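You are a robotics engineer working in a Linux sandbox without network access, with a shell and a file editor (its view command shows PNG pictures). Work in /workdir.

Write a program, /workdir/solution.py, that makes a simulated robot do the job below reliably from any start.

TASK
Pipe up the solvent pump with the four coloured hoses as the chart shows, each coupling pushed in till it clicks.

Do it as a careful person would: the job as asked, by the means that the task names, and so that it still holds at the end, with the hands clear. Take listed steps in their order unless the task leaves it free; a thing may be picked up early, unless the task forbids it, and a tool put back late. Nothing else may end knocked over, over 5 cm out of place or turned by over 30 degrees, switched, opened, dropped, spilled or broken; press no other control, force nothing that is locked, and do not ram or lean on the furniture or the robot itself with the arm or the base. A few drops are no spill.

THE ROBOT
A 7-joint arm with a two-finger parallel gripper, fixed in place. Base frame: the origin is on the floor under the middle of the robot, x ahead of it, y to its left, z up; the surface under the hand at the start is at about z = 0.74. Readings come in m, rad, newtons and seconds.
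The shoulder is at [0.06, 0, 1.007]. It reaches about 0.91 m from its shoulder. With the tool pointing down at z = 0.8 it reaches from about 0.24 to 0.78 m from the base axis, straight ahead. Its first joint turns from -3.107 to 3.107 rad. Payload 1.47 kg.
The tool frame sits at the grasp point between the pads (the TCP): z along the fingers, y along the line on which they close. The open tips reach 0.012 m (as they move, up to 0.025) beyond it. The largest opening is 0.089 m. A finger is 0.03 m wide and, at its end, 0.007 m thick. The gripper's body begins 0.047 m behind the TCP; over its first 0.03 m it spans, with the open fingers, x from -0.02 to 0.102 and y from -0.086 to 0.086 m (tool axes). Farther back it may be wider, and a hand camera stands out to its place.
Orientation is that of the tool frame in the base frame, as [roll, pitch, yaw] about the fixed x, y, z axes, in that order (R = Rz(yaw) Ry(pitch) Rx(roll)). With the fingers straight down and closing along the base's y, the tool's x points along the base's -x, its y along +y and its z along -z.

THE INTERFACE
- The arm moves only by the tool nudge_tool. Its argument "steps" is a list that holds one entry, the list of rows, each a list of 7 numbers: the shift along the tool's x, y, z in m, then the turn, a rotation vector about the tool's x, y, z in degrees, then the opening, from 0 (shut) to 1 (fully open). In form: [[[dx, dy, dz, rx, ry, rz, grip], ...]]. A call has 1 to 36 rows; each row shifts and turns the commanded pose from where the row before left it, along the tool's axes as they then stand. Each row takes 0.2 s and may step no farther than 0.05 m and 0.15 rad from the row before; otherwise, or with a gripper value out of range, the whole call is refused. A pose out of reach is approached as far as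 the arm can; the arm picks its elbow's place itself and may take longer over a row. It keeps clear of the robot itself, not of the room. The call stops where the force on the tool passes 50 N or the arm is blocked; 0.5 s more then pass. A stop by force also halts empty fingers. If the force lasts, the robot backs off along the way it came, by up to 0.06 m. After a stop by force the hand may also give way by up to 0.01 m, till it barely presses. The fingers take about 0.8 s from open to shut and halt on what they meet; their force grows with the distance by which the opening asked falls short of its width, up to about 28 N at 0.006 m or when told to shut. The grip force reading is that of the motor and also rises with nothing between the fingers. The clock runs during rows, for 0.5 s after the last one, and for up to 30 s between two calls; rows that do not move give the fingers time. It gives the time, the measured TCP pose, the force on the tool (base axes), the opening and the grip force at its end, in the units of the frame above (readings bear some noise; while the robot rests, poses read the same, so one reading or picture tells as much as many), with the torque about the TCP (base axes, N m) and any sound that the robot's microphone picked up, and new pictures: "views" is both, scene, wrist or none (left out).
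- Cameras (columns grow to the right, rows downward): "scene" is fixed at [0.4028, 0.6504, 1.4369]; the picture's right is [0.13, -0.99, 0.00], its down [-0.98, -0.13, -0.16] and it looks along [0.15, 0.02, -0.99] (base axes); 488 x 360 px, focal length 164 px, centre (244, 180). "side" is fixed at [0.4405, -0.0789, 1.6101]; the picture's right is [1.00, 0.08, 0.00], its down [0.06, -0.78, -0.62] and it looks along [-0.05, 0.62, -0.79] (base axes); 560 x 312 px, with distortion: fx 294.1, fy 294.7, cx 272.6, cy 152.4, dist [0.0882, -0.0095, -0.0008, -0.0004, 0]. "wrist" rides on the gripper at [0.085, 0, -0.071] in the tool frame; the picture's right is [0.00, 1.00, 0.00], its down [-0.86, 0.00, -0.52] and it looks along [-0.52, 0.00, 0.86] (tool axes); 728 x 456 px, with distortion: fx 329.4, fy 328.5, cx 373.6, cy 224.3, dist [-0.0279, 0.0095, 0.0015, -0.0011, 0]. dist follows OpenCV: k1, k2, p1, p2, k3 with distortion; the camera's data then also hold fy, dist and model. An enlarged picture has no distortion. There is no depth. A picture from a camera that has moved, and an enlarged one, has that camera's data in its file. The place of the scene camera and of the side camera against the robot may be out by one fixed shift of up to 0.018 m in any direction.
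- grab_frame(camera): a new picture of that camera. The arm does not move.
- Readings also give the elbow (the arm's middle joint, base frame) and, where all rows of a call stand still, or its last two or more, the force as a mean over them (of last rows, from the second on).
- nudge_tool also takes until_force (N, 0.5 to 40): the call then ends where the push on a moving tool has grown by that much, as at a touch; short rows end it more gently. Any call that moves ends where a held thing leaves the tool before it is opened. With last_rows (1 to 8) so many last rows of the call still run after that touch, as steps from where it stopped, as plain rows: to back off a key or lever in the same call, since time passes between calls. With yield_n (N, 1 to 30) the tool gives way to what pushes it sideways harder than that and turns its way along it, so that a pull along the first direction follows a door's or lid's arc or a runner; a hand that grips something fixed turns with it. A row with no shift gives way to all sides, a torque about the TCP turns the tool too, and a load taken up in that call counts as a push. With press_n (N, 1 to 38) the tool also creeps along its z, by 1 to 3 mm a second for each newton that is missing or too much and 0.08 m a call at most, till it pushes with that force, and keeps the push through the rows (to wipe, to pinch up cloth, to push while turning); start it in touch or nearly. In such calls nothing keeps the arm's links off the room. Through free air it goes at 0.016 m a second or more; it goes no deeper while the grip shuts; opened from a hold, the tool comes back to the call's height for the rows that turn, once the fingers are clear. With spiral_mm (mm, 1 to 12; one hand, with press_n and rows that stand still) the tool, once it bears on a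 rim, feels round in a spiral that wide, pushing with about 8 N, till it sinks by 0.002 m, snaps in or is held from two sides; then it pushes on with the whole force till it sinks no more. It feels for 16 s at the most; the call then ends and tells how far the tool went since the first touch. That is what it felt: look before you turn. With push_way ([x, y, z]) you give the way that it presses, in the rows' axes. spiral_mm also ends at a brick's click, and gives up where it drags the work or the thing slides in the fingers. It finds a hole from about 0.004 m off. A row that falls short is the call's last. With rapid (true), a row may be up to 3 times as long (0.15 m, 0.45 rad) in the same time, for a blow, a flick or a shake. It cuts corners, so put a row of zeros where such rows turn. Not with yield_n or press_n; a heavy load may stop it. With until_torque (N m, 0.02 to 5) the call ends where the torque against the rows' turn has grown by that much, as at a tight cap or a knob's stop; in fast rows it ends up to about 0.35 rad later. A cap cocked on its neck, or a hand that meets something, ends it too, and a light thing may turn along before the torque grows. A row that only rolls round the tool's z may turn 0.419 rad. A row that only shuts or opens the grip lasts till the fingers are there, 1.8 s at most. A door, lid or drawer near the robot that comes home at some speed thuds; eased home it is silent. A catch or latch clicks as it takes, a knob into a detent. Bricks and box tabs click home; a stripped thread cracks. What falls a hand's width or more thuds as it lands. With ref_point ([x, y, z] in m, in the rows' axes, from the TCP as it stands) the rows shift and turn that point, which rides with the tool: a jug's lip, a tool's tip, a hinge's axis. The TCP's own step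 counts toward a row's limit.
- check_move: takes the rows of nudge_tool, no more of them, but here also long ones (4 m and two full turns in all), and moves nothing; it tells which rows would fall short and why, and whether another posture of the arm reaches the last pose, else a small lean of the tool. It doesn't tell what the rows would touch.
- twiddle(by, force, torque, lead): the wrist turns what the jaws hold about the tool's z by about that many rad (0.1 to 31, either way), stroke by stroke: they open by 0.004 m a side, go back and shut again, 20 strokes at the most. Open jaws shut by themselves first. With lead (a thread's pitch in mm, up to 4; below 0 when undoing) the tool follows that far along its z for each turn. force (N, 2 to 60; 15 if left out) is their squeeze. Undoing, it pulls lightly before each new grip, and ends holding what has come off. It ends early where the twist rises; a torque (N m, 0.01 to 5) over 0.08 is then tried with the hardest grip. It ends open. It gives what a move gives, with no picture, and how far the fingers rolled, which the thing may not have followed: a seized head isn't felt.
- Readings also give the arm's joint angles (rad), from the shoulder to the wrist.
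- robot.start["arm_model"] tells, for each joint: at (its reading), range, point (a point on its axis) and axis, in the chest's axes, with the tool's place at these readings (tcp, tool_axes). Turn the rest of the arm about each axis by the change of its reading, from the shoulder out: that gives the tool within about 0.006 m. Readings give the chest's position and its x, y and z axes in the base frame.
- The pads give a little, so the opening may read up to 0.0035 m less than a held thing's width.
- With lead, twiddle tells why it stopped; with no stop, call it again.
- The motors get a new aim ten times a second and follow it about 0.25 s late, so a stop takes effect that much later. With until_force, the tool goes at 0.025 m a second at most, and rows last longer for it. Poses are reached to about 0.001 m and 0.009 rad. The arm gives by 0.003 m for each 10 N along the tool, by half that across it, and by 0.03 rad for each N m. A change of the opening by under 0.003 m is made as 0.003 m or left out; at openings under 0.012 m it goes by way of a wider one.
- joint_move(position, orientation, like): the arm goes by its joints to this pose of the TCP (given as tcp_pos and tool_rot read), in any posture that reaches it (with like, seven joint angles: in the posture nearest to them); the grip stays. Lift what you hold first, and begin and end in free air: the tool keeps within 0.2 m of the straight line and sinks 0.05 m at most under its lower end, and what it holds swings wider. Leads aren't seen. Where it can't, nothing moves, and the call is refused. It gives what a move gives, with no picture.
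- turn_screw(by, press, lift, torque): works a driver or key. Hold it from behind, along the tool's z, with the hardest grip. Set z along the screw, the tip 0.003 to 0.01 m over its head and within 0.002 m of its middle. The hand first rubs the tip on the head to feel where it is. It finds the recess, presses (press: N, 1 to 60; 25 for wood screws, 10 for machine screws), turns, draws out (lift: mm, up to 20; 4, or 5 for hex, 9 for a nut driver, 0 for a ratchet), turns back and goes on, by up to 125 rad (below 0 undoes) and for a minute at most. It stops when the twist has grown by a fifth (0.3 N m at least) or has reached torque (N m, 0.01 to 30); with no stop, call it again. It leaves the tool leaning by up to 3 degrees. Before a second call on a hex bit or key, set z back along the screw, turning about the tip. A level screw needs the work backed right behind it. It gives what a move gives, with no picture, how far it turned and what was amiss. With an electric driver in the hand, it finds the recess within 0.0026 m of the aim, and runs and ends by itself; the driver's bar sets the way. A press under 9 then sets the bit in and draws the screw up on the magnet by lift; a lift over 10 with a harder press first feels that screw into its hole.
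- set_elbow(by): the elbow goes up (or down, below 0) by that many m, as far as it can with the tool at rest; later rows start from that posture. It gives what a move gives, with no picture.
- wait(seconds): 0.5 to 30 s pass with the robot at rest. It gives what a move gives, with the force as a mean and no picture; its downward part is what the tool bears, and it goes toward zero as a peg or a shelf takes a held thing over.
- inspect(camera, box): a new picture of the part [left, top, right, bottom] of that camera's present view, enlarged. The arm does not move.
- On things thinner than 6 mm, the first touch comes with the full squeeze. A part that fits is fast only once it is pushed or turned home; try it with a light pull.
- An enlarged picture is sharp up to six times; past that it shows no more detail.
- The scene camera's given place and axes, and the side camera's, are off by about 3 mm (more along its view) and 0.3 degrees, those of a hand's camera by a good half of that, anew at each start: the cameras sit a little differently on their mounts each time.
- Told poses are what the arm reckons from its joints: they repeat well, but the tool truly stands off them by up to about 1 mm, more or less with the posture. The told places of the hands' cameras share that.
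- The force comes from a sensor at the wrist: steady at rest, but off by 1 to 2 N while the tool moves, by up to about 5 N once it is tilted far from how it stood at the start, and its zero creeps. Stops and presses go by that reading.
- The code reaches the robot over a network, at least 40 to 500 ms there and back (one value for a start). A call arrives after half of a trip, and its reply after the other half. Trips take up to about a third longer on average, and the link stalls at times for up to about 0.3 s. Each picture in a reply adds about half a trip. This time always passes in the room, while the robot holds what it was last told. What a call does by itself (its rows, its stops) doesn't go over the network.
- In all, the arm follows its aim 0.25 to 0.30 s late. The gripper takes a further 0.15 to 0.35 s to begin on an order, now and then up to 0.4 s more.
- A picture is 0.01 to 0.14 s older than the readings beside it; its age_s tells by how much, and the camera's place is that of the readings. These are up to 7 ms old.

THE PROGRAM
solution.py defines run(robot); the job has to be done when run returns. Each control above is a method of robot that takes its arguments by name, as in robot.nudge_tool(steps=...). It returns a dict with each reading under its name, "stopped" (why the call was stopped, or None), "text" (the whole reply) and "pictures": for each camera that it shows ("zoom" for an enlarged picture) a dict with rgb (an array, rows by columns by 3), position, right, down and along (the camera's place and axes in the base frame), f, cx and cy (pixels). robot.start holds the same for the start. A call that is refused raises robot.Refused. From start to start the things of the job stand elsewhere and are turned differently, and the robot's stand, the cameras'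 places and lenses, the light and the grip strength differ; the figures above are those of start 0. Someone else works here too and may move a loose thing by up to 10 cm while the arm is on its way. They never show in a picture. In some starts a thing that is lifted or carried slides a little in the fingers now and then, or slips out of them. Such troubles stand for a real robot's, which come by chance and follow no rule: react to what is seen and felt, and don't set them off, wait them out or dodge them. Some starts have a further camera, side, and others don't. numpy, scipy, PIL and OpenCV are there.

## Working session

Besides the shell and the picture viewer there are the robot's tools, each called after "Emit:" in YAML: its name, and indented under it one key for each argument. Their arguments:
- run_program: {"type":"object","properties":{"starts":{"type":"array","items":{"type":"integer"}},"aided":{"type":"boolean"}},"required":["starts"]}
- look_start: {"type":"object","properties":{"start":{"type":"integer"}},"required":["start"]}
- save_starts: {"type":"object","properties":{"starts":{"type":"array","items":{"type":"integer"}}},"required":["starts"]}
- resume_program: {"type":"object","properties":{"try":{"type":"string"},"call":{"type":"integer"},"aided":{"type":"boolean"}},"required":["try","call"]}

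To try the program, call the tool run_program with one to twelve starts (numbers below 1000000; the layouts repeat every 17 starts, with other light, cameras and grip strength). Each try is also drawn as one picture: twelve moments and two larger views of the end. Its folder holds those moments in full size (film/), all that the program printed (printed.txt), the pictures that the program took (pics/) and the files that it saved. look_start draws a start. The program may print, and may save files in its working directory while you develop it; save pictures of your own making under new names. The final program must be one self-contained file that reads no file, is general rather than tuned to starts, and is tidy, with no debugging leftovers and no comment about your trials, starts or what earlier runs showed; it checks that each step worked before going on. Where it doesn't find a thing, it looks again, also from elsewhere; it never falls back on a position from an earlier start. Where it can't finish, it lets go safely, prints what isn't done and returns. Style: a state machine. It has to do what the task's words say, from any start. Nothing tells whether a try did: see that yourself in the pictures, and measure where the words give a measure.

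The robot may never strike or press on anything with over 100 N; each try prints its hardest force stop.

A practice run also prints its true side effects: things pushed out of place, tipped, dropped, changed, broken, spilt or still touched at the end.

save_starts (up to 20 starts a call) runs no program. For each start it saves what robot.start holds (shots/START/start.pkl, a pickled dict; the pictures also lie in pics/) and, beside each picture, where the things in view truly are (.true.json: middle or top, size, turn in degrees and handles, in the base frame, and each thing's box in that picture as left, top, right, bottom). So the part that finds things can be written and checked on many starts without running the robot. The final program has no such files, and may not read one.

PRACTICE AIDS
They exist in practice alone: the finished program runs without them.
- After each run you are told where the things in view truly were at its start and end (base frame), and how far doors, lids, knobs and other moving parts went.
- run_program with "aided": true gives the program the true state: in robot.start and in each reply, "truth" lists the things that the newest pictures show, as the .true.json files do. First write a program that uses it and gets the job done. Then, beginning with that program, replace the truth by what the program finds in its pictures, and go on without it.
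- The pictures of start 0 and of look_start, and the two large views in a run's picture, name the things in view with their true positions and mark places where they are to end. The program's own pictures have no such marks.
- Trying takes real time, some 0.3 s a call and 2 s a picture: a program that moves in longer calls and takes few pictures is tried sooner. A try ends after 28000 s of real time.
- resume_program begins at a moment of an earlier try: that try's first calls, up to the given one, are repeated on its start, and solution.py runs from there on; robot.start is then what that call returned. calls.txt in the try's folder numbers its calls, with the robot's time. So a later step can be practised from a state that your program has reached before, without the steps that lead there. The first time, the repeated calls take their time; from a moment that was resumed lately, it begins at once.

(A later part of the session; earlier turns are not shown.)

```bash
cd /workdir; cat parts/p4_job.py
```

```text
# ---------------------------------------------------------------------------- the job

SEAT_DEPTH = NIPPLE_END - SLEEVE_FRONT
CARRY_HEIGHT, TRAVEL_HEIGHT = 0.08, 0.27
MOST_ROUNDS = 20
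SEARCH = 0.001 * np.array([(0, 0), (0, 2), (0, -2), (2, 0), (-2, 0), (0, 4), (0, -4)])


class Job:
    """The state machine. Each state is a method that returns the next state, or None at the end."""

    def __init__(self, robot):
        self.robot, self.arm = robot, Arm(robot)
        self.offset, self.white = np.zeros(3), 1.0
        self.row = self.chart = self.scene = None
        self.plugged = set()
        self.failures = Counter()
        self.rounds = 0
        self.mishaps = []
        self.target = self.port = self.width = self.held = self.pull = None

    def run(self):
        state = self.find_ports
        while state is not None:
            state = state()

    # ---- looking and getting about

    def look(self, box=None):
        if box is None:
            reply = self.robot.grab_frame(camera="wrist")
        else:
            reply = self.robot.inspect(camera="wrist", box=box)
        view = View(next(iter(reply["pictures"].values())), self.offset, self.white)
        for side in (1, -1):
            corners = finger_corners(self.arm.opening, side) * [1.05, 1.0, 1.0] + [0, side * 0.0005, 0]
            for first in range(0, len(corners) - 4, 4):
                view.hide(self.arm.position + corners[first:first + 8] @ self.arm.rot.T)
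        return view

    def pose(self, inward, left, height, heading=0.0, tilt=0.0):
        """A tool pose given in the row's axes."""
        return self.row.to_base([inward, left, height]), hand(self.row.heading + heading, tilt)

    def raised(self, position, rot):
        """The pose above that one, and back from the apparatus, where the hand may turn freely."""
        inward, left, _ = self.row.to_row(position)
        return self.row.to_base([min(inward, -0.13), left, TRAVEL_HEIGHT]), rot

    def travel(self, poses, opening=None):
        """Bring the empty hand to the first pose, in a posture that serves for all of them."""
        arm, chain = self.arm, self.arm.chain
        if chain.margin(arm.joints, [(arm.position, arm.rot)] + poses) < 0.1:
            turning = self.raised(*poses[0])
            margin, joints = chain.best_posture([turning] + poses)
            if joints is not None and margin > chain.margin(arm.joints, [(arm.position, arm.rot)] + poses) + 0.02:
                arm.move(self.raised(arm.position, arm.rot))
                arm.change_posture(joints)
        return arm.move(poses[0], opening=opening, rest=1)

    # ---- getting to know the place

    def find_ports(self):
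        arm = self.arm
        home = arm.position
        view = View(self.robot.start["pictures"]["wrist"])
        bearing = np.arctan2(home[1], home[0])
        for swing in (0.0, 0.45, -0.45, 0.9, -0.9, None):
            self.row = match_row(find_rings(view))
            if self.row is not None:
                return self.calibrate
            if swing is not None:
                arm.move((0.33 * heading_vector(bearing + swing) + max(home[2], 1.05) * UP,
                          hand(bearing + swing + 0.1)), rest=1)
                view = self.look()
        return self.finish

    def calibrate(self):
        """Correct the camera's place by the open fingers, then measure the row from near by."""
        arm, views, offsets = self.arm, [], []
        for left in (0.12, -0.12):
            self.travel([self.pose(-0.16, left, 0.13)], opening=FULL_OPENING)
            views.append(self.look())
            offsets.append(camera_offset(views[-1], arm.position, arm.rot, arm.opening))
        offsets = [offset for offset in offsets if offset is not None]
        if offsets:
            self.offset = np.mean(offsets, axis=0)
        for view in views:
            view.position = view.position + self.offset @ view.axes
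        self.white = table_white(views[0], self.row)
        row, share = refine_row(self.row, views, range(8), [0.01, 0.01, 0.005, 0.03], (0.006, 0.004, 0.002, 0.001))
        if offsets and share > 0.6:
            self.row = row
            return self.study_chart
        self.failures["calibration"] += 1
        self.offset, self.white = np.zeros(3), 1.0
        return self.calibrate if self.failures["calibration"] < 3 else self.finish

    def study_chart(self):
        for inward, left, height, tilt in [(-0.05, 0.0, 0.3, 1.1), (-0.05, 0.05, 0.27, 1.2), (0.0, -0.05, 0.33, 1.0)]:
            self.travel([self.pose(inward, left, height, 0.0, tilt)], opening=FULL_OPENING)
            self.chart = read_chart(self.look(), self.row)
            if self.chart is not None:
                return self.survey
        return self.finish

    # ---- deciding

    def survey(self):
        self.rounds += 1
        side = np.sign(self.row.to_row(self.arm.position)[1]) or 1.0
        views = []
        for inward, left, height in [(-0.13, 0.22, 0.29), (-0.2, 0.08, 0.33), (-0.2, -0.08, 0.33), (-0.13, -0.22, 0.29)]:
            self.travel([self.pose(inward, side * left, height)], opening=FULL_OPENING)
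            views.append(self.look())
        self.scene = Scene(self.row, views, (-0.33, -0.42, 0.0025), (0.04, 0.42, 0.07))
        return self.choose

    def loose(self, colour):
        return [c for c in self.scene.couplings if c.colour == colour and self.row.port_of(c) not in self.plugged]

    def free_ports(self, colour):
        return [port for port in self.chart[colour] if port not in self.plugged]

    def troubles(self, point):
        """How often taking hold at this place came to nothing."""
        return sum(np.linalg.norm(point - place) < 0.012 for place in self.mishaps)

    def port_for(self, coupling):
        """The left coupling of a hose goes to its left port, so that the hose doesn't cross itself."""
        free = self.free_ports(coupling.colour)
        others = [c for c in self.loose(coupling.colour) if c is not coupling]
        hose = self.scene.hoses[coupling.colour]
        if self.row.port_of(coupling) in free:
            return self.row.port_of(coupling)
        if others:
            way = np.cross(UP, coupling.axis + others[0].axis + 0.5 * self.row.inward)
            return free[0] if (coupling.middle - others[0].middle) @ way > 0 else free[-1]
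        return free[0] if not len(hose) or (coupling.middle - hose.mean(axis=0)) @ coupling.side > 0 else free[-1]

    def choose(self):
        """Weigh plugging in each loose coupling against freeing it first."""
        unfinished = [colour for colour in self.chart if self.free_ports(colour)]
        if not unfinished or self.rounds > MOST_ROUNDS:
            return self.finish
        options = []
        for colour in unfinished:
            loose, free = self.loose(colour), self.free_ports(colour)
            burden = 3 * sum(self.scene.lies_under(colour, other) for other in unfinished if other != colour)
            burden += self.failures[colour] - 3 * (len(free) == 1)
            if len(loose) < len(free):
                options.append((burden + 2.5, colour, None, None))
                burden += 1
            for coupling in loose:
                room, _, width = sleeve_grasp(self.row, coupling, obstacles_in(self.scene, coupling))
                port = self.port_for(coupling)
                outward = 1 if port == self.chart[colour][0] else -1
                crossing = sum(np.clip(0.06 - outward * (PORT_OFFSETS[port] - self.row.to_row(other.middle)[1]), 0, 0.1)
                               for other in loose if other is not coupling)
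                cost = burden + 30 * crossing
                if room > 0 and self.troubles(coupling.middle) < 2:
                    options.append((cost - min(room, 0.008) / 0.008, colour, coupling, port))
                else:
                    options.append((cost + 2.2, colour, coupling, None))
        self.options = sorted(options, key=lambda option: option[0])
        for _, self.colour, self.target, self.port in self.options:
            if self.port is not None:
                return self.grasp
            self.pull = self.plan_pull() if self.target is not None else self.plan_fetch()
            if self.pull is not None:
                return self.take_hose
        return self.finish

    def mishap(self, place, then):
        self.mishaps.append(place)
        self.failures[self.colour] += 0.5
        return then

    # ---- plugging one coupling in

    def carry_path(self, position, rot):
        """From the grasp up, round the way the hose bends, and down in front of the port."""
        inward, left, _ = self.row.to_row(position)
        heading = wrap(heading_of(rot) - self.row.heading)
        outward = 1 if self.port == self.chart[self.colour][0] else -1
        if heading * outward < -2.3:
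            heading += outward * 2 * np.pi
        start, end = np.array([min(inward, -0.06), left]), np.array([-0.06, PORT_OFFSETS[self.port]])
        if self.row.port_of(self.target) is None:
            path = [(position + 0.02 * UP - 0.004 * self.row.inward, rot)]
        else:
            path = [(position - 0.02 * self.row.inward, rot)]
        path += [self.pose(*(start + share * (end - start)), CARRY_HEIGHT, heading * (1 - share)) for share in (0, 0.5, 1)]
        return path + [self.pose(-0.045, end[1], PORT_HEIGHT + HOLD[2])]

    def look_at(self, point):
        """An enlarged picture round that point."""
        x, y, z = (point - self.arm.position) @ self.arm.rot - self.mount
        column, line = np.array([y, -0.856 * x - 0.518 * z]) / (0.856 * z - 0.518 * x) * 329.4 + [373.6, 224.3]
        column, line = int(np.clip(column, 120, 607)), int(np.clip(line, 75, 380))
        return self.look([column - 120, line - 75, column + 120, line + 75])

    mount = np.array([0.085, 0, -0.07])

    def grasp(self):
        """Measure the coupling from two places near by, then take it by its sleeve."""
        arm, row, coupling = self.arm, self.row, self.target
        obstacles = obstacles_in(self.scene, coupling)
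        _, (position, rot), width = sleeve_grasp(row, coupling, obstacles)
        above = (position + 0.085 * UP, rot)
        aside = (position + 0.11 * UP - 0.06 * coupling.side * np.copysign(1, coupling.side @ row.inward), rot)
        self.travel([aside, above, (position, rot)] + self.carry_path(position, rot), opening=width)
        views = [self.look_at(coupling.middle).only(self.colour)]
        arm.move(above, rest=1)
        views.append(self.look_at(coupling.middle).only(self.colour))
        coupling, shares = coupling.refined(views, [0.004, 0.004, 0.003, 0.2, 0.1], (0.004, 0.002, 0.001))
        self.raw = coupling
        pitch = coupling.pitch * (abs(coupling.pitch) > 0.03)
        resting = row.table + RESTING_HEIGHT * np.cos(pitch) + SLEEVE_FRONT * abs(np.sin(pitch))
        if coupling.middle[2] < resting + 0.0018:
            coupling = Coupling(self.colour, [*coupling.middle[:2], resting, coupling.heading, pitch])
            coupling, _ = coupling.refined(views[1:], [0.002, 0.002, 1e-6, 0.03, 1e-6], (0.002, 0.001))
        self.shares, self.seen = shares, coupling
        room, (position, rot), width = sleeve_grasp(row, coupling, obstacles)
        if min(shares) < 0.5 or room < -0.003:
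            return self.mishap(self.target.middle, self.withdraw)
        if not self.descend(position, rot, width):
            return self.mishap(self.target.middle, self.withdraw)
        arm.set_opening(0.0)
        if not 0.011 < arm.opening < 0.0165:
            return self.mishap(self.target.middle, self.let_go)
        self.held = ((coupling.middle - arm.position) @ arm.rot * [1, 0, 1], np.arcsin(-coupling.axis @ arm.rot[:, 2]))
        return self.carry

    def descend(self, position, rot, opening):
        """Come down gently to the pose. False if the fingers meet something on the way."""
        arm = self.arm
        arm.move((position + 0.035 * UP, rot), opening=opening, rest=2)
        aim = position + np.clip(position + 0.035 * UP - arm.position, -0.002, 0.002)
        arm.move((aim + 0.005 * UP, rot), step=0.005, until_force=5)
        if not arm.reply["stopped"]:
            arm.move((aim, rot), step=0.002, until_force=5)
        return arm.position[2] < position[2] + 0.002

    def carry(self):
        arm = self.arm
        arrived = arm.move(*self.carry_path(arm.position, arm.rot), step=0.02, rest=2, until_force=10)
        self.attempts = 0
        if arm.opening < 0.009:
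            return self.mishap(self.target.middle, self.let_go)
        return self.align if arrived else self.mishap(self.target.middle, self.put_down)

    def in_hand(self):
        middle, pitch = self.held
        axis = self.arm.rot @ [-np.cos(pitch), 0, -np.sin(pitch)]
        return Coupling(self.colour, [*(self.arm.position + self.arm.rot @ middle), np.arctan2(axis[1], axis[0]), np.arcsin(axis[2])])

    def align(self):
        """Measure the port, and the coupling in the fingers, from just in front of the port."""
        near = [port for port in range(8) if abs(port - self.port) <= 1]
        self.near_row, self.row_share = refine_row(self.row, [self.look()], near, [0.001, 0.002, 0.001, 0.001], (0.002, 0.001))
        view = self.look([284, 240, 464, 360]).unhidden()
        self.before = self.in_hand()
        self.seen, self.shares = self.before.refined([view], [0.003, 0.0005, 0.002, 0.01, 0.1], (0.003, 0.0015, 0.0008), True)
        return self.push

    def push(self):
        """Push the nipple straight in, giving way sideways, till it snaps."""
        arm, inward = self.arm, self.row.inward
        middle, pitch = self.held
        rot = hand(self.row.heading, np.clip(-pitch, -0.07, 0.25))
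        nipple = middle + NIPPLE_END * np.array([-np.cos(pitch), 0, -np.sin(pitch)])
        mouth = self.near_row.port(self.port) - rot @ nipple + self.row.axes[:, 1:] @ SEARCH[self.attempts]
        arm.move((mouth - 0.003 * inward, rot), step=0.005, rest=2)
        zero, arm.heard = arm.force, ""
        arm.move((arm.aim + (mouth - arm.position) + 0.002 * inward + 0.0005 * UP, arm.aim_rot), step=0.0015, rest=2, loaded=True)
        self.trace = []
        for _ in range(25):
            depth, force = (arm.position - mouth) @ inward, arm.force - zero
            thrust = -force @ inward
            aside = force + thrust * inward
            self.trace.append((depth, thrust, *((arm.position - mouth) @ self.row.axes)[1:], *(aside @ self.row.axes)[1:]))
            if "snap" in arm.heard or thrust > 26 or (thrust > 8 and depth < 0.002):
                break
            step = (0.0022 * inward + 0.0005 * UP) * (np.linalg.norm(aside) < 4) + np.clip(0.0002 * aside, -0.001, 0.001)
            arm.move((arm.aim + step, turn(0.7 * turn_between(arm.rot, rot)) @ arm.aim_rot), rest=2, loaded=True)
        home = arm.position
        arm.move((home - 0.003 * inward, arm.rot), step=0.003, rest=3, loaded=True)
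        self.pulled = ((arm.force - zero) @ inward, (arm.position - home) @ inward)
        if "snap" in arm.heard and (home - arm.position) @ inward < 0.0015:
            self.plugged.add(self.port)
            arm.move((home, arm.aim_rot), rest=1, loaded=True)
            return self.let_go
        arm.move((mouth - 0.016 * inward, rot), step=0.003, rest=1)
        self.attempts += 1
        if self.attempts < len(SEARCH) and depth < 0.003:
            return self.push
        return self.mishap(self.target.middle, self.put_down)

    def put_down(self):
        arm = self.arm
        inward, left, _ = self.row.to_row(arm.position)
        position, _ = self.pose(min(inward, -0.075), left, TIP + 0.002)
        arm.move((position * [1, 1, 0] + arm.position[2] * UP, arm.rot), until_force=8)
        arm.move((arm.position * [1, 1, 0] + position[2] * UP, arm.rot), step=0.003, until_force=4)
        return self.let_go

    def let_go(self):
        self.arm.set_opening(self.arm.opening + 0.012, loaded=True)
        return self.withdraw

    def withdraw(self):
        arm = self.arm
        arm.move((arm.aim + 0.06 * UP, arm.aim_rot), self.raised(arm.aim, arm.aim_rot), step=0.03)
        return self.survey

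    # ---- freeing a coupling by its hose

    def plan_pull(self):
        """The grasp on the hose just behind a hemmed-in coupling, and the way to a clear place."""
        scene, coupling = self.scene, self.target
        trace = scene.trace(self.colour)
        lengths = length_along(trace, coupling.at(CONE_END))
        grasps = [(abs(lengths[index] - 0.03) / 0.03 - min(room, 0.008) / 0.004 + 3 * self.troubles(pose[0])
                   + 0.2 * abs(wrap(heading_of(pose[1]) - self.row.heading)), lengths[index], pose)
                  for room, index, pose in hose_grasps(scene, self.colour, trace) if lengths[index] < 0.2]
        if not grasps:
            return None
        _, length, (position, rot) = min(grasps, key=lambda grasp: grasp[0])
        anchors = [self.row.port(port) - 0.04 * self.row.inward for port in self.chart[self.colour] if port in self.plugged]
        _, place, swing = free_place(scene, coupling, position, anchors[0] if anchors else None,
                                     HOSE_LENGTH - length - 0.05, 0.025)
        if place is None:
            return None
        back = (position - coupling.middle) * [1, 1, 0]
        drawn = position + 0.025 * back / np.linalg.norm(back) + 0.012 * UP
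        if apparatus_room(self.row, drawn, rot, 0.005) < 0.002:
            drawn = position + 0.012 * UP
        height, end_rot = CARRY_HEIGHT + 0.5 * length, turn(swing * UP) @ rot
        return [(position, rot), (drawn, rot), (drawn * [1, 1, 0] + (self.row.table + height) * UP, rot),
                (place + height * UP, end_rot), (place + (TIP + 0.004) * UP, end_rot)]

    def plan_fetch(self):
        return None

    def take_hose(self):
        arm = self.arm
        position, rot = self.pull[0]
        self.travel([(position + 0.1 * UP, rot)] + self.pull, opening=HOSE_OPENING)
        self.mishaps.append(position)
        self.failures[self.colour] += 0.5
        self.descend(position - 0.0015 * UP, rot, HOSE_OPENING)
        if arm.position[2] > position[2] + 0.003:
            return self.withdraw
        arm.move((arm.position + 0.0008 * UP, rot))
        arm.set_opening(0.0)
        self.note = f"open {arm.opening} z {(arm.position[2] - self.row.table) * 1000:.1f} path {[(self.row.to_row(p) * 1000).round().tolist() for p, _ in self.pull]}"
        return self.move_hose if 0.0008 < arm.opening < 0.007 else self.let_go

    def move_hose(self):
        arm = self.arm
        if not arm.move(*self.pull[1:-1], step=0.02, until_force=8):
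            return self.put_down
        arm.move(self.pull[-1], step=0.004, until_force=4)
        return self.let_go

    def finish(self):
        missing = [PORT_NAMES[port] for port in range(8) if port not in self.plugged]
        print("Not connected: " + ", ".join(missing) if missing else "All four hoses are connected.")


def run(robot):
    Job(robot).run()
```

```bash
cd /workdir; cat parts/p0_head.py parts/p1_view.py parts/p2a_ports.py
```

```text
"""Pipe up the solvent pump with four coloured hoses, as its chart shows.

The wrist camera finds the row of ports and the loose couplings. Each coupling is
taken by its sleeve, measured in the fingers, set into its port, pushed until it
snaps and tried with a light pull. A state machine (class Job) runs these steps.

Lengths are in metres, angles in radians, forces in newtons.
"""
from collections import Counter
from copy import copy
from itertools import combinations, permutations, product

import cv2
import numpy as np
from scipy.ndimage import gaussian_filter1d, map_coordinates
from scipy.optimize import least_squares
from scipy.sparse.csgraph import dijkstra
from scipy.spatial import cKDTree
from scipy.spatial.transform import Rotation

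UP = np.array([0.0, 0.0, 1.0])


def heading_vector(heading, pitch=0.0):
    """Unit vector with that compass heading, rising by pitch."""
    return np.array([np.cos(heading) * np.cos(pitch), np.sin(heading) * np.cos(pitch), np.sin(pitch)])


def wrap(angle):
    return (angle + np.pi) % (2 * np.pi) - np.pi


def turn(vector):
    return Rotation.from_rotvec(vector).as_matrix()


def turn_between(start, end):
    """Rotation vector, in base axes, that takes one orientation to another."""
    return Rotation.from_matrix(end @ start.T).as_rotvec()


def hand(heading, tilt=0.0):
    """Tool axes with the fingers down and the camera trailing; tilt swings the fingertips ahead."""
    return turn(heading * UP) @ turn([0.0, -tilt, 0.0]) @ np.diag([-1.0, 1.0, -1.0])

# ---------------------------------------------------------------------------- pictures

HUES = {"red": 1.0, "yellow": 48.0, "green": 139.0, "blue": -138.0}
FINGER_EDGES = [((0.015, 0.00785, 0.0096), (0.015, 0.00785, -0.0014), (0, -1, 0)),
                ((0.015, 0.004, 0.0116), (0.015, 0.0064, 0.0116), (0, 0, -1)),
                ((0.011, 0.0, 0.0113), (-0.011, 0.0, 0.0113), (0, 0, -1)),
                ((-0.0142, 0.0, 0.0073), (-0.0142, 0.0, -0.0087), (1, 0, 0))]


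class View:
    """A picture of the wrist camera. offset corrects the camera's place (in its own axes), white its colour cast."""

    def __init__(self, picture, offset=(0.0, 0.0, 0.0), white=1.0):
        self.rgb = (picture["rgb"] / white).astype(np.float32)
        self.grey = self.rgb.mean(axis=2)
        self.axes = np.array([picture["right"], picture["down"], picture["along"]], float)
        self.position = np.array(picture["position"], float) + np.asarray(offset) @ self.axes
        self.focal = np.array([picture["f"], picture.get("fy", picture["f"])], float)
        self.centre = np.array([picture["cx"], picture["cy"]], float)
        self.dist = np.array(picture.get("dist", np.zeros(5)), float)
        self.open = np.ones(self.grey.shape, np.uint8)
        self.masks = {}

    def depth(self, points):
        return (points - self.position) @ self.axes[2]

    def project(self, points):
        local = (points - self.position) @ self.axes.T
        x, y = (local[:, :2] / np.maximum(local[:, 2:], 0.005)).T
        k1, k2, p1, p2, k3 = self.dist
        r2 = x * x + y * y
        radial = 1 + r2 * (k1 + r2 * (k2 + r2 * k3))
        return np.stack([x * radial + 2 * p1 * x * y + p2 * (r2 + 2 * x * x),
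                         y * radial + 2 * p2 * x * y + p1 * (r2 + 2 * y * y)], axis=1) * self.focal + self.centre

    def rays(self, pixels):
        matrix = np.array([[self.focal[0], 0, self.centre[0]], [0, self.focal[1], self.centre[1]], [0, 0, 1]])
        flat = cv2.undistortPoints(np.array(pixels, float).reshape(-1, 1, 2), matrix, self.dist).reshape(-1, 2)
        return np.c_[flat, np.ones(len(flat))] @ self.axes

    def on_level(self, pixels, height):
        rays = self.rays(pixels)
        return self.position + rays * (height - self.position[2]) / rays[:, 2:]

    def hide(self, corners):
        """Mark what lies behind a convex body as not to be seen."""
        hull = cv2.convexHull(np.clip(self.project(corners), -2e4, 2e4).astype(np.int32))
        cv2.fillConvexPoly(self.open, hull, 0)

    def unhidden(self):
        view = copy(self)
        view.open = np.ones_like(self.open)
        return view

    def only(self, colour):
        """The same view with the hoses of the other colours marked as hiding what is behind them."""
        view = copy(self)
        view.open = self.open * ~np.any([self.mask(other) for other in HUES if other != colour], axis=0)
        return view

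    def tint(self, colour):
        """How much of that colour each pixel holds, in grey levels."""
        red, green, blue = self.rgb.transpose(2, 0, 1)
        a, b = red - (green + blue) / 2, (green - blue) * 0.866
        cos, sin = np.cos(np.radians(HUES[colour])), np.sin(np.radians(HUES[colour]))
        return np.maximum(a * cos + b * sin - 1.5 * np.abs(b * cos - a * sin), 0).astype(np.float32)

    def mask(self, colour):
        if colour not in self.masks:
            tint = cv2.GaussianBlur(self.tint(colour), (0, 0), 0.6)
            peak = cv2.dilate(tint, np.ones((5, 5), np.uint8))
            least = 0.14 * self.rgb.max(axis=2) + 0.06 * np.percentile(self.grey[::4, ::4], 90)
            self.masks[colour] = (tint > least) & (tint > 0.4 * peak)
        return self.masks[colour]


def sample(image, pixels, order=1):
    """The image's values at the pixels; 0 outside it."""
    return map_coordinates(image, [pixels[..., 1], pixels[..., 0]], order=order, cval=0)


def box_corners(low, high):
    return np.array(list(product(*zip(low, high))), float)


def find_edges(view, image, points, tangents, outward, reach):
    """Search across an outline for where the image falls most: pixels, normals and how steep the fall is."""
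    pixels = view.project(points)
    normals = (view.project(points + 1e-3 * tangents) - pixels)[:, ::-1] * [1, -1]
    normals /= np.linalg.norm(normals, axis=1, keepdims=True) + 1e-9
    normals *= np.sign(np.sum(normals * (view.project(points + 1e-3 * outward) - pixels), axis=1, keepdims=True))
    span = max(2.0, reach * view.focal[0] / np.median(view.depth(points)))
    steps = np.arange(-span - 2, span + 2.1, 0.5)
    lines = pixels[:, None] + steps[:, None] * normals[:, None]
    fall = -gaussian_filter1d(sample(image, lines), 2.0, axis=1, order=1, mode="nearest")
    best = np.argmax((fall * np.exp(-0.5 * (steps / span) ** 2))[:, 4:-4], axis=1) + 4
    before, peak, after = (fall[np.arange(len(best)), best + k] for k in (-1, 0, 1))
    shift = np.clip((after - before) / (2 * np.maximum(2 * peak - before - after, 1e-6)), -1, 1)
    found = pixels + (steps[best] + 0.5 * shift)[:, None] * normals
    seen = sample(view.open, np.stack([pixels, found - 2 * normals, found, found + 2 * normals]), 0).all(axis=0)
    return found, normals, np.where(seen, np.maximum(peak, 0), np.nan)


def fit_outline(outline, guess, spread, looks, reaches):
    """Fit a shape to the edges in the looks (view, image), searching less far each round.

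    outline(values, view) gives points, tangents, outward directions and which points show. spread tells how far
    each value may be off the guess. Returns the values and, for each look, the share of the outline that matched.
    """
    guess, spread = np.array(guess, float), np.array(spread, float)
    values = guess
    for reach in reaches:
        edges = []
        for view, image in looks:
            points, tangents, outward, shown = outline(values, view)
            pixels, normals, fall = find_edges(view, image, points, tangents, outward, reach)
            shown = shown & np.isfinite(fall)
            usual = np.percentile(fall[shown], 80) + 1.0 if shown.any() else 1.0
            edges.append((view, pixels, normals, np.where(shown, np.clip(4 * fall / usual - 0.4, 0, 1), 0), shown))

        def misses(trial):
            return [np.sum((view.project(outline(trial, view)[0]) - pixels) * normals, axis=1)
                    for view, pixels, normals, _, _ in edges]

        def residuals(scaled):
            return np.concatenate([miss * edge[3] for miss, edge in zip(misses(guess + scaled * spread), edges)]
                                  + [2 * scaled])

        solution = least_squares(residuals, (values - guess) / spread, loss="cauchy" if reach == reaches[-1]
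                                 else "soft_l1", f_scale=1.5, max_nfev=15)
        values = guess + solution.x * spread
    return values, [np.sum((np.abs(miss) < 1.5) & (edge[3] > 0.3)) / max(edge[4].sum(), 0.3 * len(miss))
                    for miss, edge in zip(misses(values), edges)]


def finger_outline(opening):
    """Straight edges of the fully open fingertips in tool axes: points, tangents and directions into the finger."""
    points, tangents, inward = [], [], []
    for side in (1, -1):
        for start, end, way in FINGER_EDGES:
            start, end, way = (np.array(item) * [1, side, 1] for item in (start, end, way))
            points += list(np.linspace(start, end, 10) + [0, side * opening / 2, 0])
            tangents += [(end - start) / np.linalg.norm(end - start)] * 10
            inward += [way] * 10
    return np.array(points), np.array(tangents), np.array(inward, float)


def camera_offset(view, position, rot, opening):
    """How far the camera stands off its told place, from where the open fingertips show; None if they don't."""
    points, tangents, inward = (item @ rot.T for item in finger_outline(opening))
    view = view.unhidden()

    def outline(offset, _):
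        return position + points - offset @ view.axes, tangents, inward, np.ones(len(points), bool)

    offset, (share,) = fit_outline(outline, np.zeros(3), [0.004] * 3, [(view, view.grey)], (0.004, 0.002, 0.001))
    return offset if share > 0.6 else None

# ---------------------------------------------------------------------------- the apparatus

PORT_NAMES = ["SOLVENT", "FILL", "DRAIN", "A IN", "A OUT", "B IN", "B OUT", "WASTE"]
PORT_OFFSETS = np.array([0.225, 0.138, 0.086, 0.015, -0.037, -0.093, -0.145, -0.225])
TABLE = 0.74
PORT_HEIGHT = 0.030
RING_RADIUS, HOLE_RADIUS = 0.012, 0.00425


class Row:
    """The row of ports. Its own axes: into the face, to the left along it, and up from the table."""

    def __init__(self, x, y, table, heading):
        self.values = np.array([x, y, table, heading], float)
        self.origin, self.table, self.heading = self.values[:3], table, heading
        self.axes = turn(heading * UP)
        self.inward, self.left = self.axes[:, 0], self.axes[:, 1]

    def to_base(self, points):
        return self.origin + np.asarray(points) @ self.axes.T

    def to_row(self, points):
        return (points - self.origin) @ self.axes

    def port(self, index):
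        return self.to_base([0.0, PORT_OFFSETS[index], PORT_HEIGHT])

    def port_of(self, coupling):
        """The port that this coupling sticks in, if any."""
        inward, left, height = self.to_row(coupling.middle)
        port = int(np.argmin(np.abs(PORT_OFFSETS - left)))
        if (inward > -0.024 and abs(PORT_OFFSETS[port] - left) < 0.006 and abs(height - PORT_HEIGHT) < 0.007
                and abs(wrap(coupling.heading - self.heading)) < 0.35):
            return port
        return None


def find_rings(view):
    """Where bright rings with a dark hole show, taken to stand at the height of the ports."""
    grey = cv2.resize(cv2.GaussianBlur(view.grey, (0, 0), 0.6), None, fx=2, fy=2, interpolation=cv2.INTER_CUBIC)
    groups = []
    for level in np.geomspace(30, 230, 22):
        contours, tree = cv2.findContours((grey > level).astype(np.uint8), cv2.RETR_CCOMP, cv2.CHAIN_APPROX_NONE)
        for index, contour in enumerate(contours):
            if tree[0, index, 3] >= 0 or tree[0, index, 2] < 0 or not 30 < len(contour) < 900:
                continue
            hole = max((contours[k] for k in np.flatnonzero(tree[0, :, 3] == index)), key=cv2.contourArea)
            area, (middle, size, _) = cv2.contourArea(contour), cv2.fitEllipse(contour)
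            pixel = np.array(middle) / 2 - 0.25
            if (not 0.93 < area / (np.pi * size[0] * size[1] / 4 + 1e-9) < 1.05
                    or not 0.015 < cv2.contourArea(hole) / area < 0.33
                    or np.linalg.norm(hole.mean(axis=(0, 1)) - middle) > 0.12 * max(size)
                    or view.rays(pixel)[0, 2] > -0.1):
                continue
            point = view.on_level(pixel, TABLE + PORT_HEIGHT)[0]
            if 0.66 < max(size) / 4 * view.depth(point) / view.focal[0] / RING_RADIUS < 1.5:
                group = next((g for g in groups if np.linalg.norm(g[0] - point) < 0.008), None)
                if group is None:
                    groups.append([point])
                else:
                    group.append(point)
    return np.array([np.median(group, axis=0) for group in groups]).reshape(-1, 3)


def match_row(rings):
    """The row whose port spacing explains the rings clearly better than any other, or None."""
    tried = []
    for first, second in permutations(rings, 2):
        span = np.linalg.norm(first - second)
        left = (first - second) / span
        inward = np.cross(left, UP)
        if inward @ first < 0.2:
            continue
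        for a, b in combinations(PORT_OFFSETS, 2):
            if abs(a - b - span) < 0.004 + 0.01 * span:
                middle = (first + second) / 2 - left * (a + b) / 2
                misses = np.linalg.norm(rings[:, None] - middle - np.outer(PORT_OFFSETS, left), axis=2).min(axis=0)
                tried.append((np.clip(1 - (misses / 0.006) ** 2, 0, 1).sum(), middle, np.arctan2(inward[1], inward[0])))
    score, middle, heading = max(tried, key=lambda item: item[0], default=(0, None, None))
    rival = max((item[0] for item in tried if np.linalg.norm(item[1] - middle) > 0.02), default=0)
    return Row(middle[0], middle[1], TABLE, heading) if score > max(4.2, rival + 0.8) else None


def refine_row(row, views, ports, spread, reaches):
    """Fit the row to the rims of these ports' rings. Returns it and the best share of the rims that matched."""
    angles = np.linspace(0, 2 * np.pi, 20, endpoint=False)
    radial = np.tile(np.stack([0 * angles, np.cos(angles), np.sin(angles)], axis=1), (len(ports), 1))
    rims = RING_RADIUS * radial + np.repeat([[0, PORT_OFFSETS[port], PORT_HEIGHT] for port in ports], len(angles), 0)

    def outline(values, _):
        trial = Row(*values)
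        outward = radial @ trial.axes.T
        return trial.to_base(rims), np.cross(trial.inward, outward), outward, np.ones(len(rims), bool)

    values, shares = fit_outline(outline, row.values, spread, [(view, view.grey) for view in views], reaches)
    return Row(*values), max(shares)


def table_white(view, row):
    """The camera's colour cast, from the bare table in front of the ports."""
    pixels = view.project(row.to_base(np.mgrid[-0.2:-0.03:0.005, -0.22:0.22:0.005, 0:1].reshape(3, -1).T))
    pixels = pixels[sample(view.open, pixels, 0) > 0]
    colours = np.array([sample(view.rgb[..., k], pixels) for k in range(3)]).T + 1.0
    return np.median(colours / colours.mean(axis=1, keepdims=True), axis=0) if len(pixels) else 1.0


def read_chart(view, row):
    """Which two ports each colour joins. The chart's eight lines end in the order of the ports."""
    across, heights = np.arange(0.34, -0.34, -0.001), np.arange(0.17, 0.42, 0.001)
    wall = np.array(list(product([0.2], heights, across)))[:, [0, 2, 1]]
    pixels = view.project(row.to_base(wall)).reshape(len(heights), len(across), 2)
    masks = {colour: sample((view.mask(colour) * view.open).astype(np.float32), pixels) > 0.5 for colour in HUES}
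    votes = Counter()
    for level in range(len(heights)):
        runs = []
        for colour, mask in masks.items():
            ends = np.flatnonzero(np.diff(np.r_[0, mask[level], 0])).reshape(-1, 2)
            runs += [(first, colour) for first, last in ends if 2 <= last - first <= 20]
        order = tuple(colour for _, colour in sorted(runs))
        if sorted(order) == sorted(2 * list(HUES)):
            votes[order] += 1
    order, count = (votes.most_common(1) or [(None, 0)])[0]
    if count < 6 or count < 0.7 * sum(votes.values()):
        return None
    return {colour: [port for port in range(8) if order[port] == colour] for colour in HUES}
```

```bash
cd /workdir; cat parts/p2b_hoses.py parts/p3_arm.py
```

```text
# ---------------------------------------------------------------------------- couplings and hoses

SLEEVE_RADIUS, NIPPLE_RADIUS, HOSE_RADIUS = 0.0078, 0.0036, 0.00245
CONE_BASE_RADIUS, CONE_END_RADIUS = 0.0045, 0.0034
CONE_END, SLEEVE_REAR, SLEEVE_FRONT, NIPPLE_END = -0.0228, -0.0124, 0.0116, 0.0225
CHAMFER = 0.0006
RESTING_HEIGHT = 0.0075
HOSE_LENGTH = 0.3

# weight, and places along and across a coupling where its colour is to be seen (or, below 0, is not)
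COUPLING_PATTERN = [(0.6, list(product([-0.009, -0.003, 0.003, 0.009], [-0.005, 0.0, 0.005]))),
                    (0.4, [(-0.027, 0.0), (-0.030, 0.0), (-0.033, 0.0), (-0.036, 0.0)]),
                    (-0.3, [(-0.018, 0.0), (0.019, 0.0)]),
                    (-0.3, [(0.027, 0.0), (0.031, 0.0), (0.035, 0.0)]),
                    (-0.8, list(product([-0.008, 0.0, 0.008], [-0.011, 0.011])))]


class Coupling:
    """A coupling's middle and the way its nipple points."""

    def __init__(self, colour, values):
        self.colour, self.values = colour, np.array(values, float)
        self.middle, self.heading, self.pitch = self.values[:3], wrap(values[3]), values[4]
        self.axis = heading_vector(self.heading, self.pitch)
        self.side = heading_vector(self.heading + np.pi / 2)

    def at(self, along, across=0.0):
        return self.middle + np.multiply.outer(along, self.axis) + np.multiply.outer(across, self.side)

    def distance(self, points):
        along = np.clip((points - self.middle) @ self.axis, SLEEVE_REAR, SLEEVE_FRONT)
        return np.linalg.norm(points - self.at(along), axis=1)

    def surface(self):
        """Points on its upper skin, white parts included."""
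        top = np.cross(self.axis, self.side)
        bands = [(s, SLEEVE_RADIUS) for s in np.linspace(SLEEVE_REAR, SLEEVE_FRONT, 7)]
        bands += [(s, CONE_END_RADIUS) for s in (-0.03, -0.026, -0.022, -0.017, 0.017, NIPPLE_END)]
        return np.array([self.at(s, r * np.cos(a)) + r * np.sin(a) * top
                         for s, r in bands for a in np.linspace(0, np.pi, 5)])

    def outline(self, view, held):
        """The borders of its coloured parts as that view has them. In the fingers, its sides don't count."""
        sight = view.position - self.middle
        ahead = sight @ self.axis
        near = sight - ahead * self.axis
        graze = np.arccos(SLEEVE_RADIUS / max(np.linalg.norm(near), 0.01))
        near /= np.linalg.norm(near)
        front, rear = ahead > SLEEVE_FRONT, ahead < SLEEVE_REAR
        arc = np.linspace(-1.0, 1.0, 7)
        flanks = np.pi + np.array([-1.0, -0.85, 0.85, 1.0])
        # place along the axis, radius, angles from the near side, way out along the axis (0: sideways), shown
        arcs = [(s, SLEEVE_RADIUS, [-graze, graze], 0, not held) for s in np.linspace(-0.0095, 0.009, 7)] + [
            (SLEEVE_FRONT - CHAMFER, SLEEVE_RADIUS, 0.9 * arc, 1, not front),
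            (SLEEVE_FRONT, NIPPLE_RADIUS, 0.6 * arc, 1, front),
            (SLEEVE_FRONT, SLEEVE_RADIUS - CHAMFER, flanks, 1, front),
            (SLEEVE_REAR + CHAMFER / 2, SLEEVE_RADIUS - CHAMFER / 2, arc, -1, not rear),
            (SLEEVE_REAR, CONE_BASE_RADIUS, (1.3 if held else 0.8) * arc, -1, rear),
            (SLEEVE_REAR, SLEEVE_RADIUS - CHAMFER, flanks, -1, rear),
            (CONE_END, HOSE_RADIUS if rear else CONE_END_RADIUS, (1.0 if held else 0.4) * arc[::2], 1, True)]
        along, radius, angle, way, shown = np.array([(s, r, a, w, k) for s, r, angles, w, k in arcs for a in angles]).T
        radial = np.outer(np.cos(angle), near) + np.outer(np.sin(angle), np.cross(self.axis, near))
        sideways = (way == 0)[:, None]
        return (self.at(along) + radius[:, None] * radial, np.where(sideways, self.axis, np.cross(self.axis, radial)),
                np.where(sideways, radial, np.outer(way, self.axis)), shown > 0)

    def refined(self, views, spread, reaches, held=False):
        """The coupling fitted to these views, and the share of its outline that matched in each."""
        values, shares = fit_outline(lambda trial, view: Coupling(self.colour, trial).outline(view, held), self.values,
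                                     spread, [(view, view.tint(self.colour)) for view in views], reaches)
        return Coupling(self.colour, values), shares

    def likeness(self, views):
        """1 where the views show sleeve, white gap and hose in their places, with nothing beside or ahead."""
        score = 0.0
        for weight, places in COUPLING_PATTERN:
            points = self.at(*np.array(places).T)
            hits = seen = 0.0
            for view in views:
                pixels = view.project(points)
                shown = sample(view.open, pixels, 0)
                hits += shown @ sample(view.mask(self.colour), pixels, 0)
                seen += shown.sum()
            score += weight * (hits + 0.3) / (seen + 1.0)
        return score


class Scene:
    """What several views agree on within a box (in the row's axes): the space each hose fills, and its couplings."""

    def __init__(self, row, views, low, high):
        self.row, self.views = row, views
        grid = np.mgrid[tuple(slice(a, b, 0.0025) for a, b in zip(low, high))]
        points = row.to_base(grid.reshape(3, -1).T).astype(np.float32)
        coloured = [np.any([view.mask(colour) for colour in HUES], axis=0).astype(np.uint8) for view in views]
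        for view, mask in zip(views, coloured):
            bare = view.open * (1 - cv2.dilate(mask, np.ones((3, 3), np.uint8)))
            points = points[sample(bare, view.project(points), 0) == 0]
        points = points.astype(float)
        pixels = [view.project(points) for view in views]
        shown = [sample(view.open, p, 0) > 0 for view, p in zip(views, pixels)]
        self.couplings, self.hoses = [], {}
        for colour in HUES:
            hits, girth = 0, np.inf
            for view, other, p, seen in zip(views, coloured, pixels, shown):
                own = view.mask(colour).astype(np.uint8)
                mended = cv2.morphologyEx(own, cv2.MORPH_CLOSE, np.ones((7, 7), np.uint8)) * other
                size = (sample(cv2.distanceTransform(mended, cv2.DIST_L2, 5), p) - 0.4) * view.depth(points) / view.focal[0]
                hidden = (sample(other, p, 0) > 0) & (sample(mended, p, 0) == 0)
                hits = hits + (seen & (sample(own.astype(np.float32), p) > 0.3))
                girth = np.where(seen & ~hidden, np.minimum(girth, size), girth)
            filled = (hits >= np.clip(np.sum(shown, axis=0), 2, max(2, len(views) - 1))) & (girth > 0.0)
            hose = points[filled]
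            found = self.find_couplings(colour, hose, girth[filled])
            for coupling in found:
                hose = hose[coupling.distance(hose) > 0.019]
            self.couplings += found
            self.hoses[colour] = hose

    def find_couplings(self, colour, points, girth):
        """Try the places where the hose's colour is as thick as a sleeve."""
        views = [view.only(colour) for view in self.views]
        local = self.row.to_row(points)
        girth = np.where((local[:, 0] < 0.04) & (local[:, 2] > 0.006) & (local[:, 2] < 0.05), girth, 0)
        found = []
        for _ in range(5):
            if not len(girth) or girth.max() < 0.0035:
                break
            around = np.linalg.norm(points - points[np.argmax(girth)], axis=1)
            middle = points[(around < 0.014) & (girth > 0.7 * girth.max())].mean(axis=0)
            girth = np.where(around < 0.018, 0, girth)
            trials = [max((Coupling(colour, [*(middle + shift * heading_vector(heading)), heading, 0.0])
                           for heading in np.radians(np.arange(first, first + 60, 10)) for shift in (-0.004, 0, 0.004)),
                          key=lambda trial: trial.likeness(views)) for first in range(0, 360, 60)]
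            fits = []
            for trial in sorted(trials, key=lambda trial: -trial.likeness(views))[:2]:
                coupling, shares = trial.refined(views, [0.005, 0.005, 0.005, 0.3, 0.2], (0.004, 0.003, 0.002))
                seated = self.row.port_of(coupling) is not None
                fits.append((coupling.likeness(views) + 0.5 * np.sort(shares)[-2:].mean() + 0.3 * seated, coupling))
                coupling.quality = fits[-1][0]
            found.append(max(fits, key=lambda item: item[0]))
        best = []
        for quality, coupling in sorted(found, key=lambda item: -item[0]):
            if quality > 0.95 and all(np.linalg.norm(coupling.middle - other.middle) > 0.014 for other in best):
                best.append(coupling)
        return best[:2]

    def trace(self, colour):
        """Points along the hose's middle, 5 mm or so apart."""
        points = self.hoses[colour]
        tree, free, middles = cKDTree(points[:, :2]), np.ones(len(points), bool), []
        for index in np.argsort(-tree.query_ball_point(points[:, :2], 0.003, return_length=True)):
            if free[index]:
                near = np.array(tree.query_ball_point(points[index, :2], 0.005))
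                near = near[np.abs(points[near, 2] - points[index, 2]) < 0.015]
                free[near] = False
                middles.append(points[near].mean(axis=0))
        return np.array(middles).reshape(-1, 3)

    def lies_under(self, colour, other):
        """Whether the other hose cuts this one in two, in more than one view."""
        votes = 0
        for view in self.views:
            _, pieces = cv2.connectedComponents(view.mask(colour).astype(np.uint8))
            touching = (pieces > 0) & (cv2.dilate(view.mask(other).astype(np.uint8), np.ones((5, 5), np.uint8)) > 0)
            pixels = np.argwhere(touching & (np.bincount(pieces.ravel())[pieces] > 12))
            pairs = pixels[cKDTree(pixels).query_pairs(14, output_type="ndarray")]
            votes += np.any(pieces[pairs[:, 0, 0], pairs[:, 0, 1]] != pieces[pairs[:, 1, 0], pairs[:, 1, 1]])
        return votes >= 2


def length_along(trace, start):
    """How far along the hose each point of its trace lies from the start; hidden stretches are bridged."""
    points = np.vstack([start, trace])
    steps = np.linalg.norm(points[:, None] - points, axis=2)
    return dijkstra(np.where(steps < 0.012, steps, np.where(steps < 0.04, 1.4 * steps, 0)), indices=0)[1:]

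# ---------------------------------------------------------------------------- the arm

FULL_OPENING = 0.0887


class Kinematics:
    """The arm's chain, for choosing a posture that keeps every joint off its limits."""

    def __init__(self, start):
        model = start["arm_model"]
        chest, axes = np.array(start["chest position"]), np.array(start["chest axes"])
        self.zero = np.array(model["at"])
        self.low, self.high = np.array(model["range"]).T
        self.points = chest + np.array(model["point"]) @ axes
        self.axes = np.array(model["axis"]) @ axes
        self.axes /= np.linalg.norm(self.axes, axis=1, keepdims=True)
        self.tcp = chest + np.array(model["tcp"]) @ axes
        self.tool = Rotation.from_matrix((np.array(model["tool_axes"]) @ axes).T).as_matrix()

    def forward(self, joints):
        """The tool's position and axes, and the Jacobian."""
        turns = Rotation.from_rotvec(self.axes * (joints - self.zero)[:, None]).as_matrix()
        rot, shift, points, axes = np.eye(3), np.zeros(3), [], []
        for point, axis, own in zip(self.points, self.axes, turns):
            points.append(rot @ point + shift)
            axes.append(rot @ axis)
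            rot = rot @ own
            shift = points[-1] - rot @ point
        position, axes = rot @ self.tcp + shift, np.array(axes)
        return position, rot @ self.tool, np.vstack([np.cross(axes, position - np.array(points)).T, axes.T])

    def solve(self, joints, position, rot, rounds=30):
        """Joint angles near the given ones that reach the pose, limits aside; None if out of reach."""
        joints = joints.copy()
        for _ in range(rounds):
            at, axes, jacobian = self.forward(joints)
            error = np.r_[position - at, turn_between(axes, rot)]
            if np.abs(error).max() < 5e-4:
                return joints
            step = jacobian.T @ np.linalg.solve(jacobian @ jacobian.T + 1e-4 * np.eye(6), error)
            joints += step * min(1.0, 0.4 / np.abs(step).max())
        return None

    def margin(self, joints, poses):
        """The least distance from a joint limit while the tool goes through the poses."""
        least = np.minimum(joints - self.low, self.high - joints).min()
        for (p0, r0), (p1, r1) in zip(poses, poses[1:]):
            swing = turn_between(r0, r1)
            count = int(max(np.linalg.norm(p1 - p0) / 0.08, np.linalg.norm(swing) / 0.5)) + 1
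            for share in np.arange(1, count + 1) / count:
                joints = self.solve(joints, p0 + share * (p1 - p0), turn(share * swing) @ r0, 12)
                if joints is None:
                    return -np.inf
                least = min(least, np.minimum(joints - self.low, self.high - joints).min())
        return least

    def postures(self, position, rot):
        """Postures that reach the pose, from the elbow upright to the elbow swung out."""
        bearing = np.arctan2(position[1], position[0] - self.points[0][0])
        for lean, swing in [(0.2, 0.0), (0.4, 0.7), (0.7, 1.0), (1.0, 1.2), (1.3, 1.3)]:
            for side in (1, -1) if swing else (1,):
                seed = np.array([bearing + side * swing, lean, -side * swing * 1.4, 2.0, side * lean * swing, 0.9, 0.0])
                seed[6] = wrap(np.dot(turn_between(self.forward(seed)[1], rot), rot[:, 2]))
                joints = self.solve(seed, position, rot)
                if joints is not None:
                    joints[6] = wrap(joints[6])
                    yield joints

    def best_posture(self, poses, present=None):
        """(margin, joints) for going through the poses; the present posture is kept if it has room."""
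        best = (-np.inf, None)
        if present is not None:
            best = (self.margin(present, poses), present)
        for joints in self.postures(*poses[0]):
            if best[0] > 0.2:
                break
            margin = self.margin(joints, poses)
            if margin > best[0]:
                best = (margin, joints)
        return best


class Arm:
    """Moves the tool to poses in the base frame and keeps the latest readings."""

    def __init__(self, robot):
        self.robot = robot
        self.chain = Kinematics(robot.start)
        self.heard = ""
        self.take(robot.start)
        self.aim, self.aim_rot = self.position, self.rot
        self.grip = min(1.0, self.opening / FULL_OPENING)

    def take(self, reply):
        self.reply = reply
        self.position = np.array(reply["tcp_pos"], float)
        self.rot = Rotation.from_euler("xyz", reply["tool_rot"]).as_matrix()
        self.force = np.array(reply.get("mean force", reply["wrist_force"]), float)
        self.opening = float(reply["opening"])
        self.joints = np.array(reply["joint angles"], float)
        self.heard += str(reply.get("heard") or "")

    def move(self, *poses, opening=None, step=0.04, rest=0, loaded=False, **options):
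        """Go in straight lines through the poses (position, axes). True if the last one was reached.

        With loaded, the tool is expected to give way, and its aim is not reset to where it stands.
        """
        if opening is not None:
            self.grip = float(np.clip(opening / FULL_OPENING, 0.0, 1.0))
        rows, position, rot = [], self.aim, self.aim_rot
        for goal, goal_rot in poses:
            swing = turn_between(rot, goal_rot)
            count = int(max(np.linalg.norm(goal - position) / step, np.linalg.norm(swing) / 0.13)) + 1
            for _ in range(count):
                rows.append([*(rot.T @ (goal - position) / count), *np.degrees(rot.T @ swing / count), self.grip])
                rot = turn(swing / count) @ rot
            position, rot = np.array(goal, float), goal_rot
        rows += [[0.0] * 6 + [self.grip]] * rest
        for first in range(0, len(rows), 36):
            self.take(self.robot.nudge_tool(steps=[np.array(rows[first:first + 36]).tolist()], **options))
            if self.reply["stopped"]:
                break
        self.aim, self.aim_rot = position, rot
        astray = (np.linalg.norm(self.position - position) > 0.003
                  or np.linalg.norm(turn_between(self.rot, rot)) > 0.025)
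        if self.reply["stopped"] or (astray and not loaded):
            self.aim, self.aim_rot = self.position, self.rot
            return False
        return True

    def set_opening(self, opening, loaded=False):
        self.move(opening=opening, rest=3, loaded=loaded)

    def change_posture(self, joints):
        """Go by the joints to that posture, in steps short enough for the tool's way to be known."""
        start = self.joints
        count = int(np.abs(joints - start)[:6].max() / 1.2) + 1
        for share in np.arange(1, count + 1) / count:
            like = start + share * (joints - start)
            position, rot, _ = self.chain.forward(like)
            try:
                self.take(self.robot.joint_move(position=position.tolist(), like=like.tolist(),
                                                orientation=Rotation.from_matrix(rot).as_euler("xyz").tolist()))
            except self.robot.Refused:
                return False
            self.aim, self.aim_rot = self.position, self.rot
            if self.reply["stopped"]:
                return False
        return True
```

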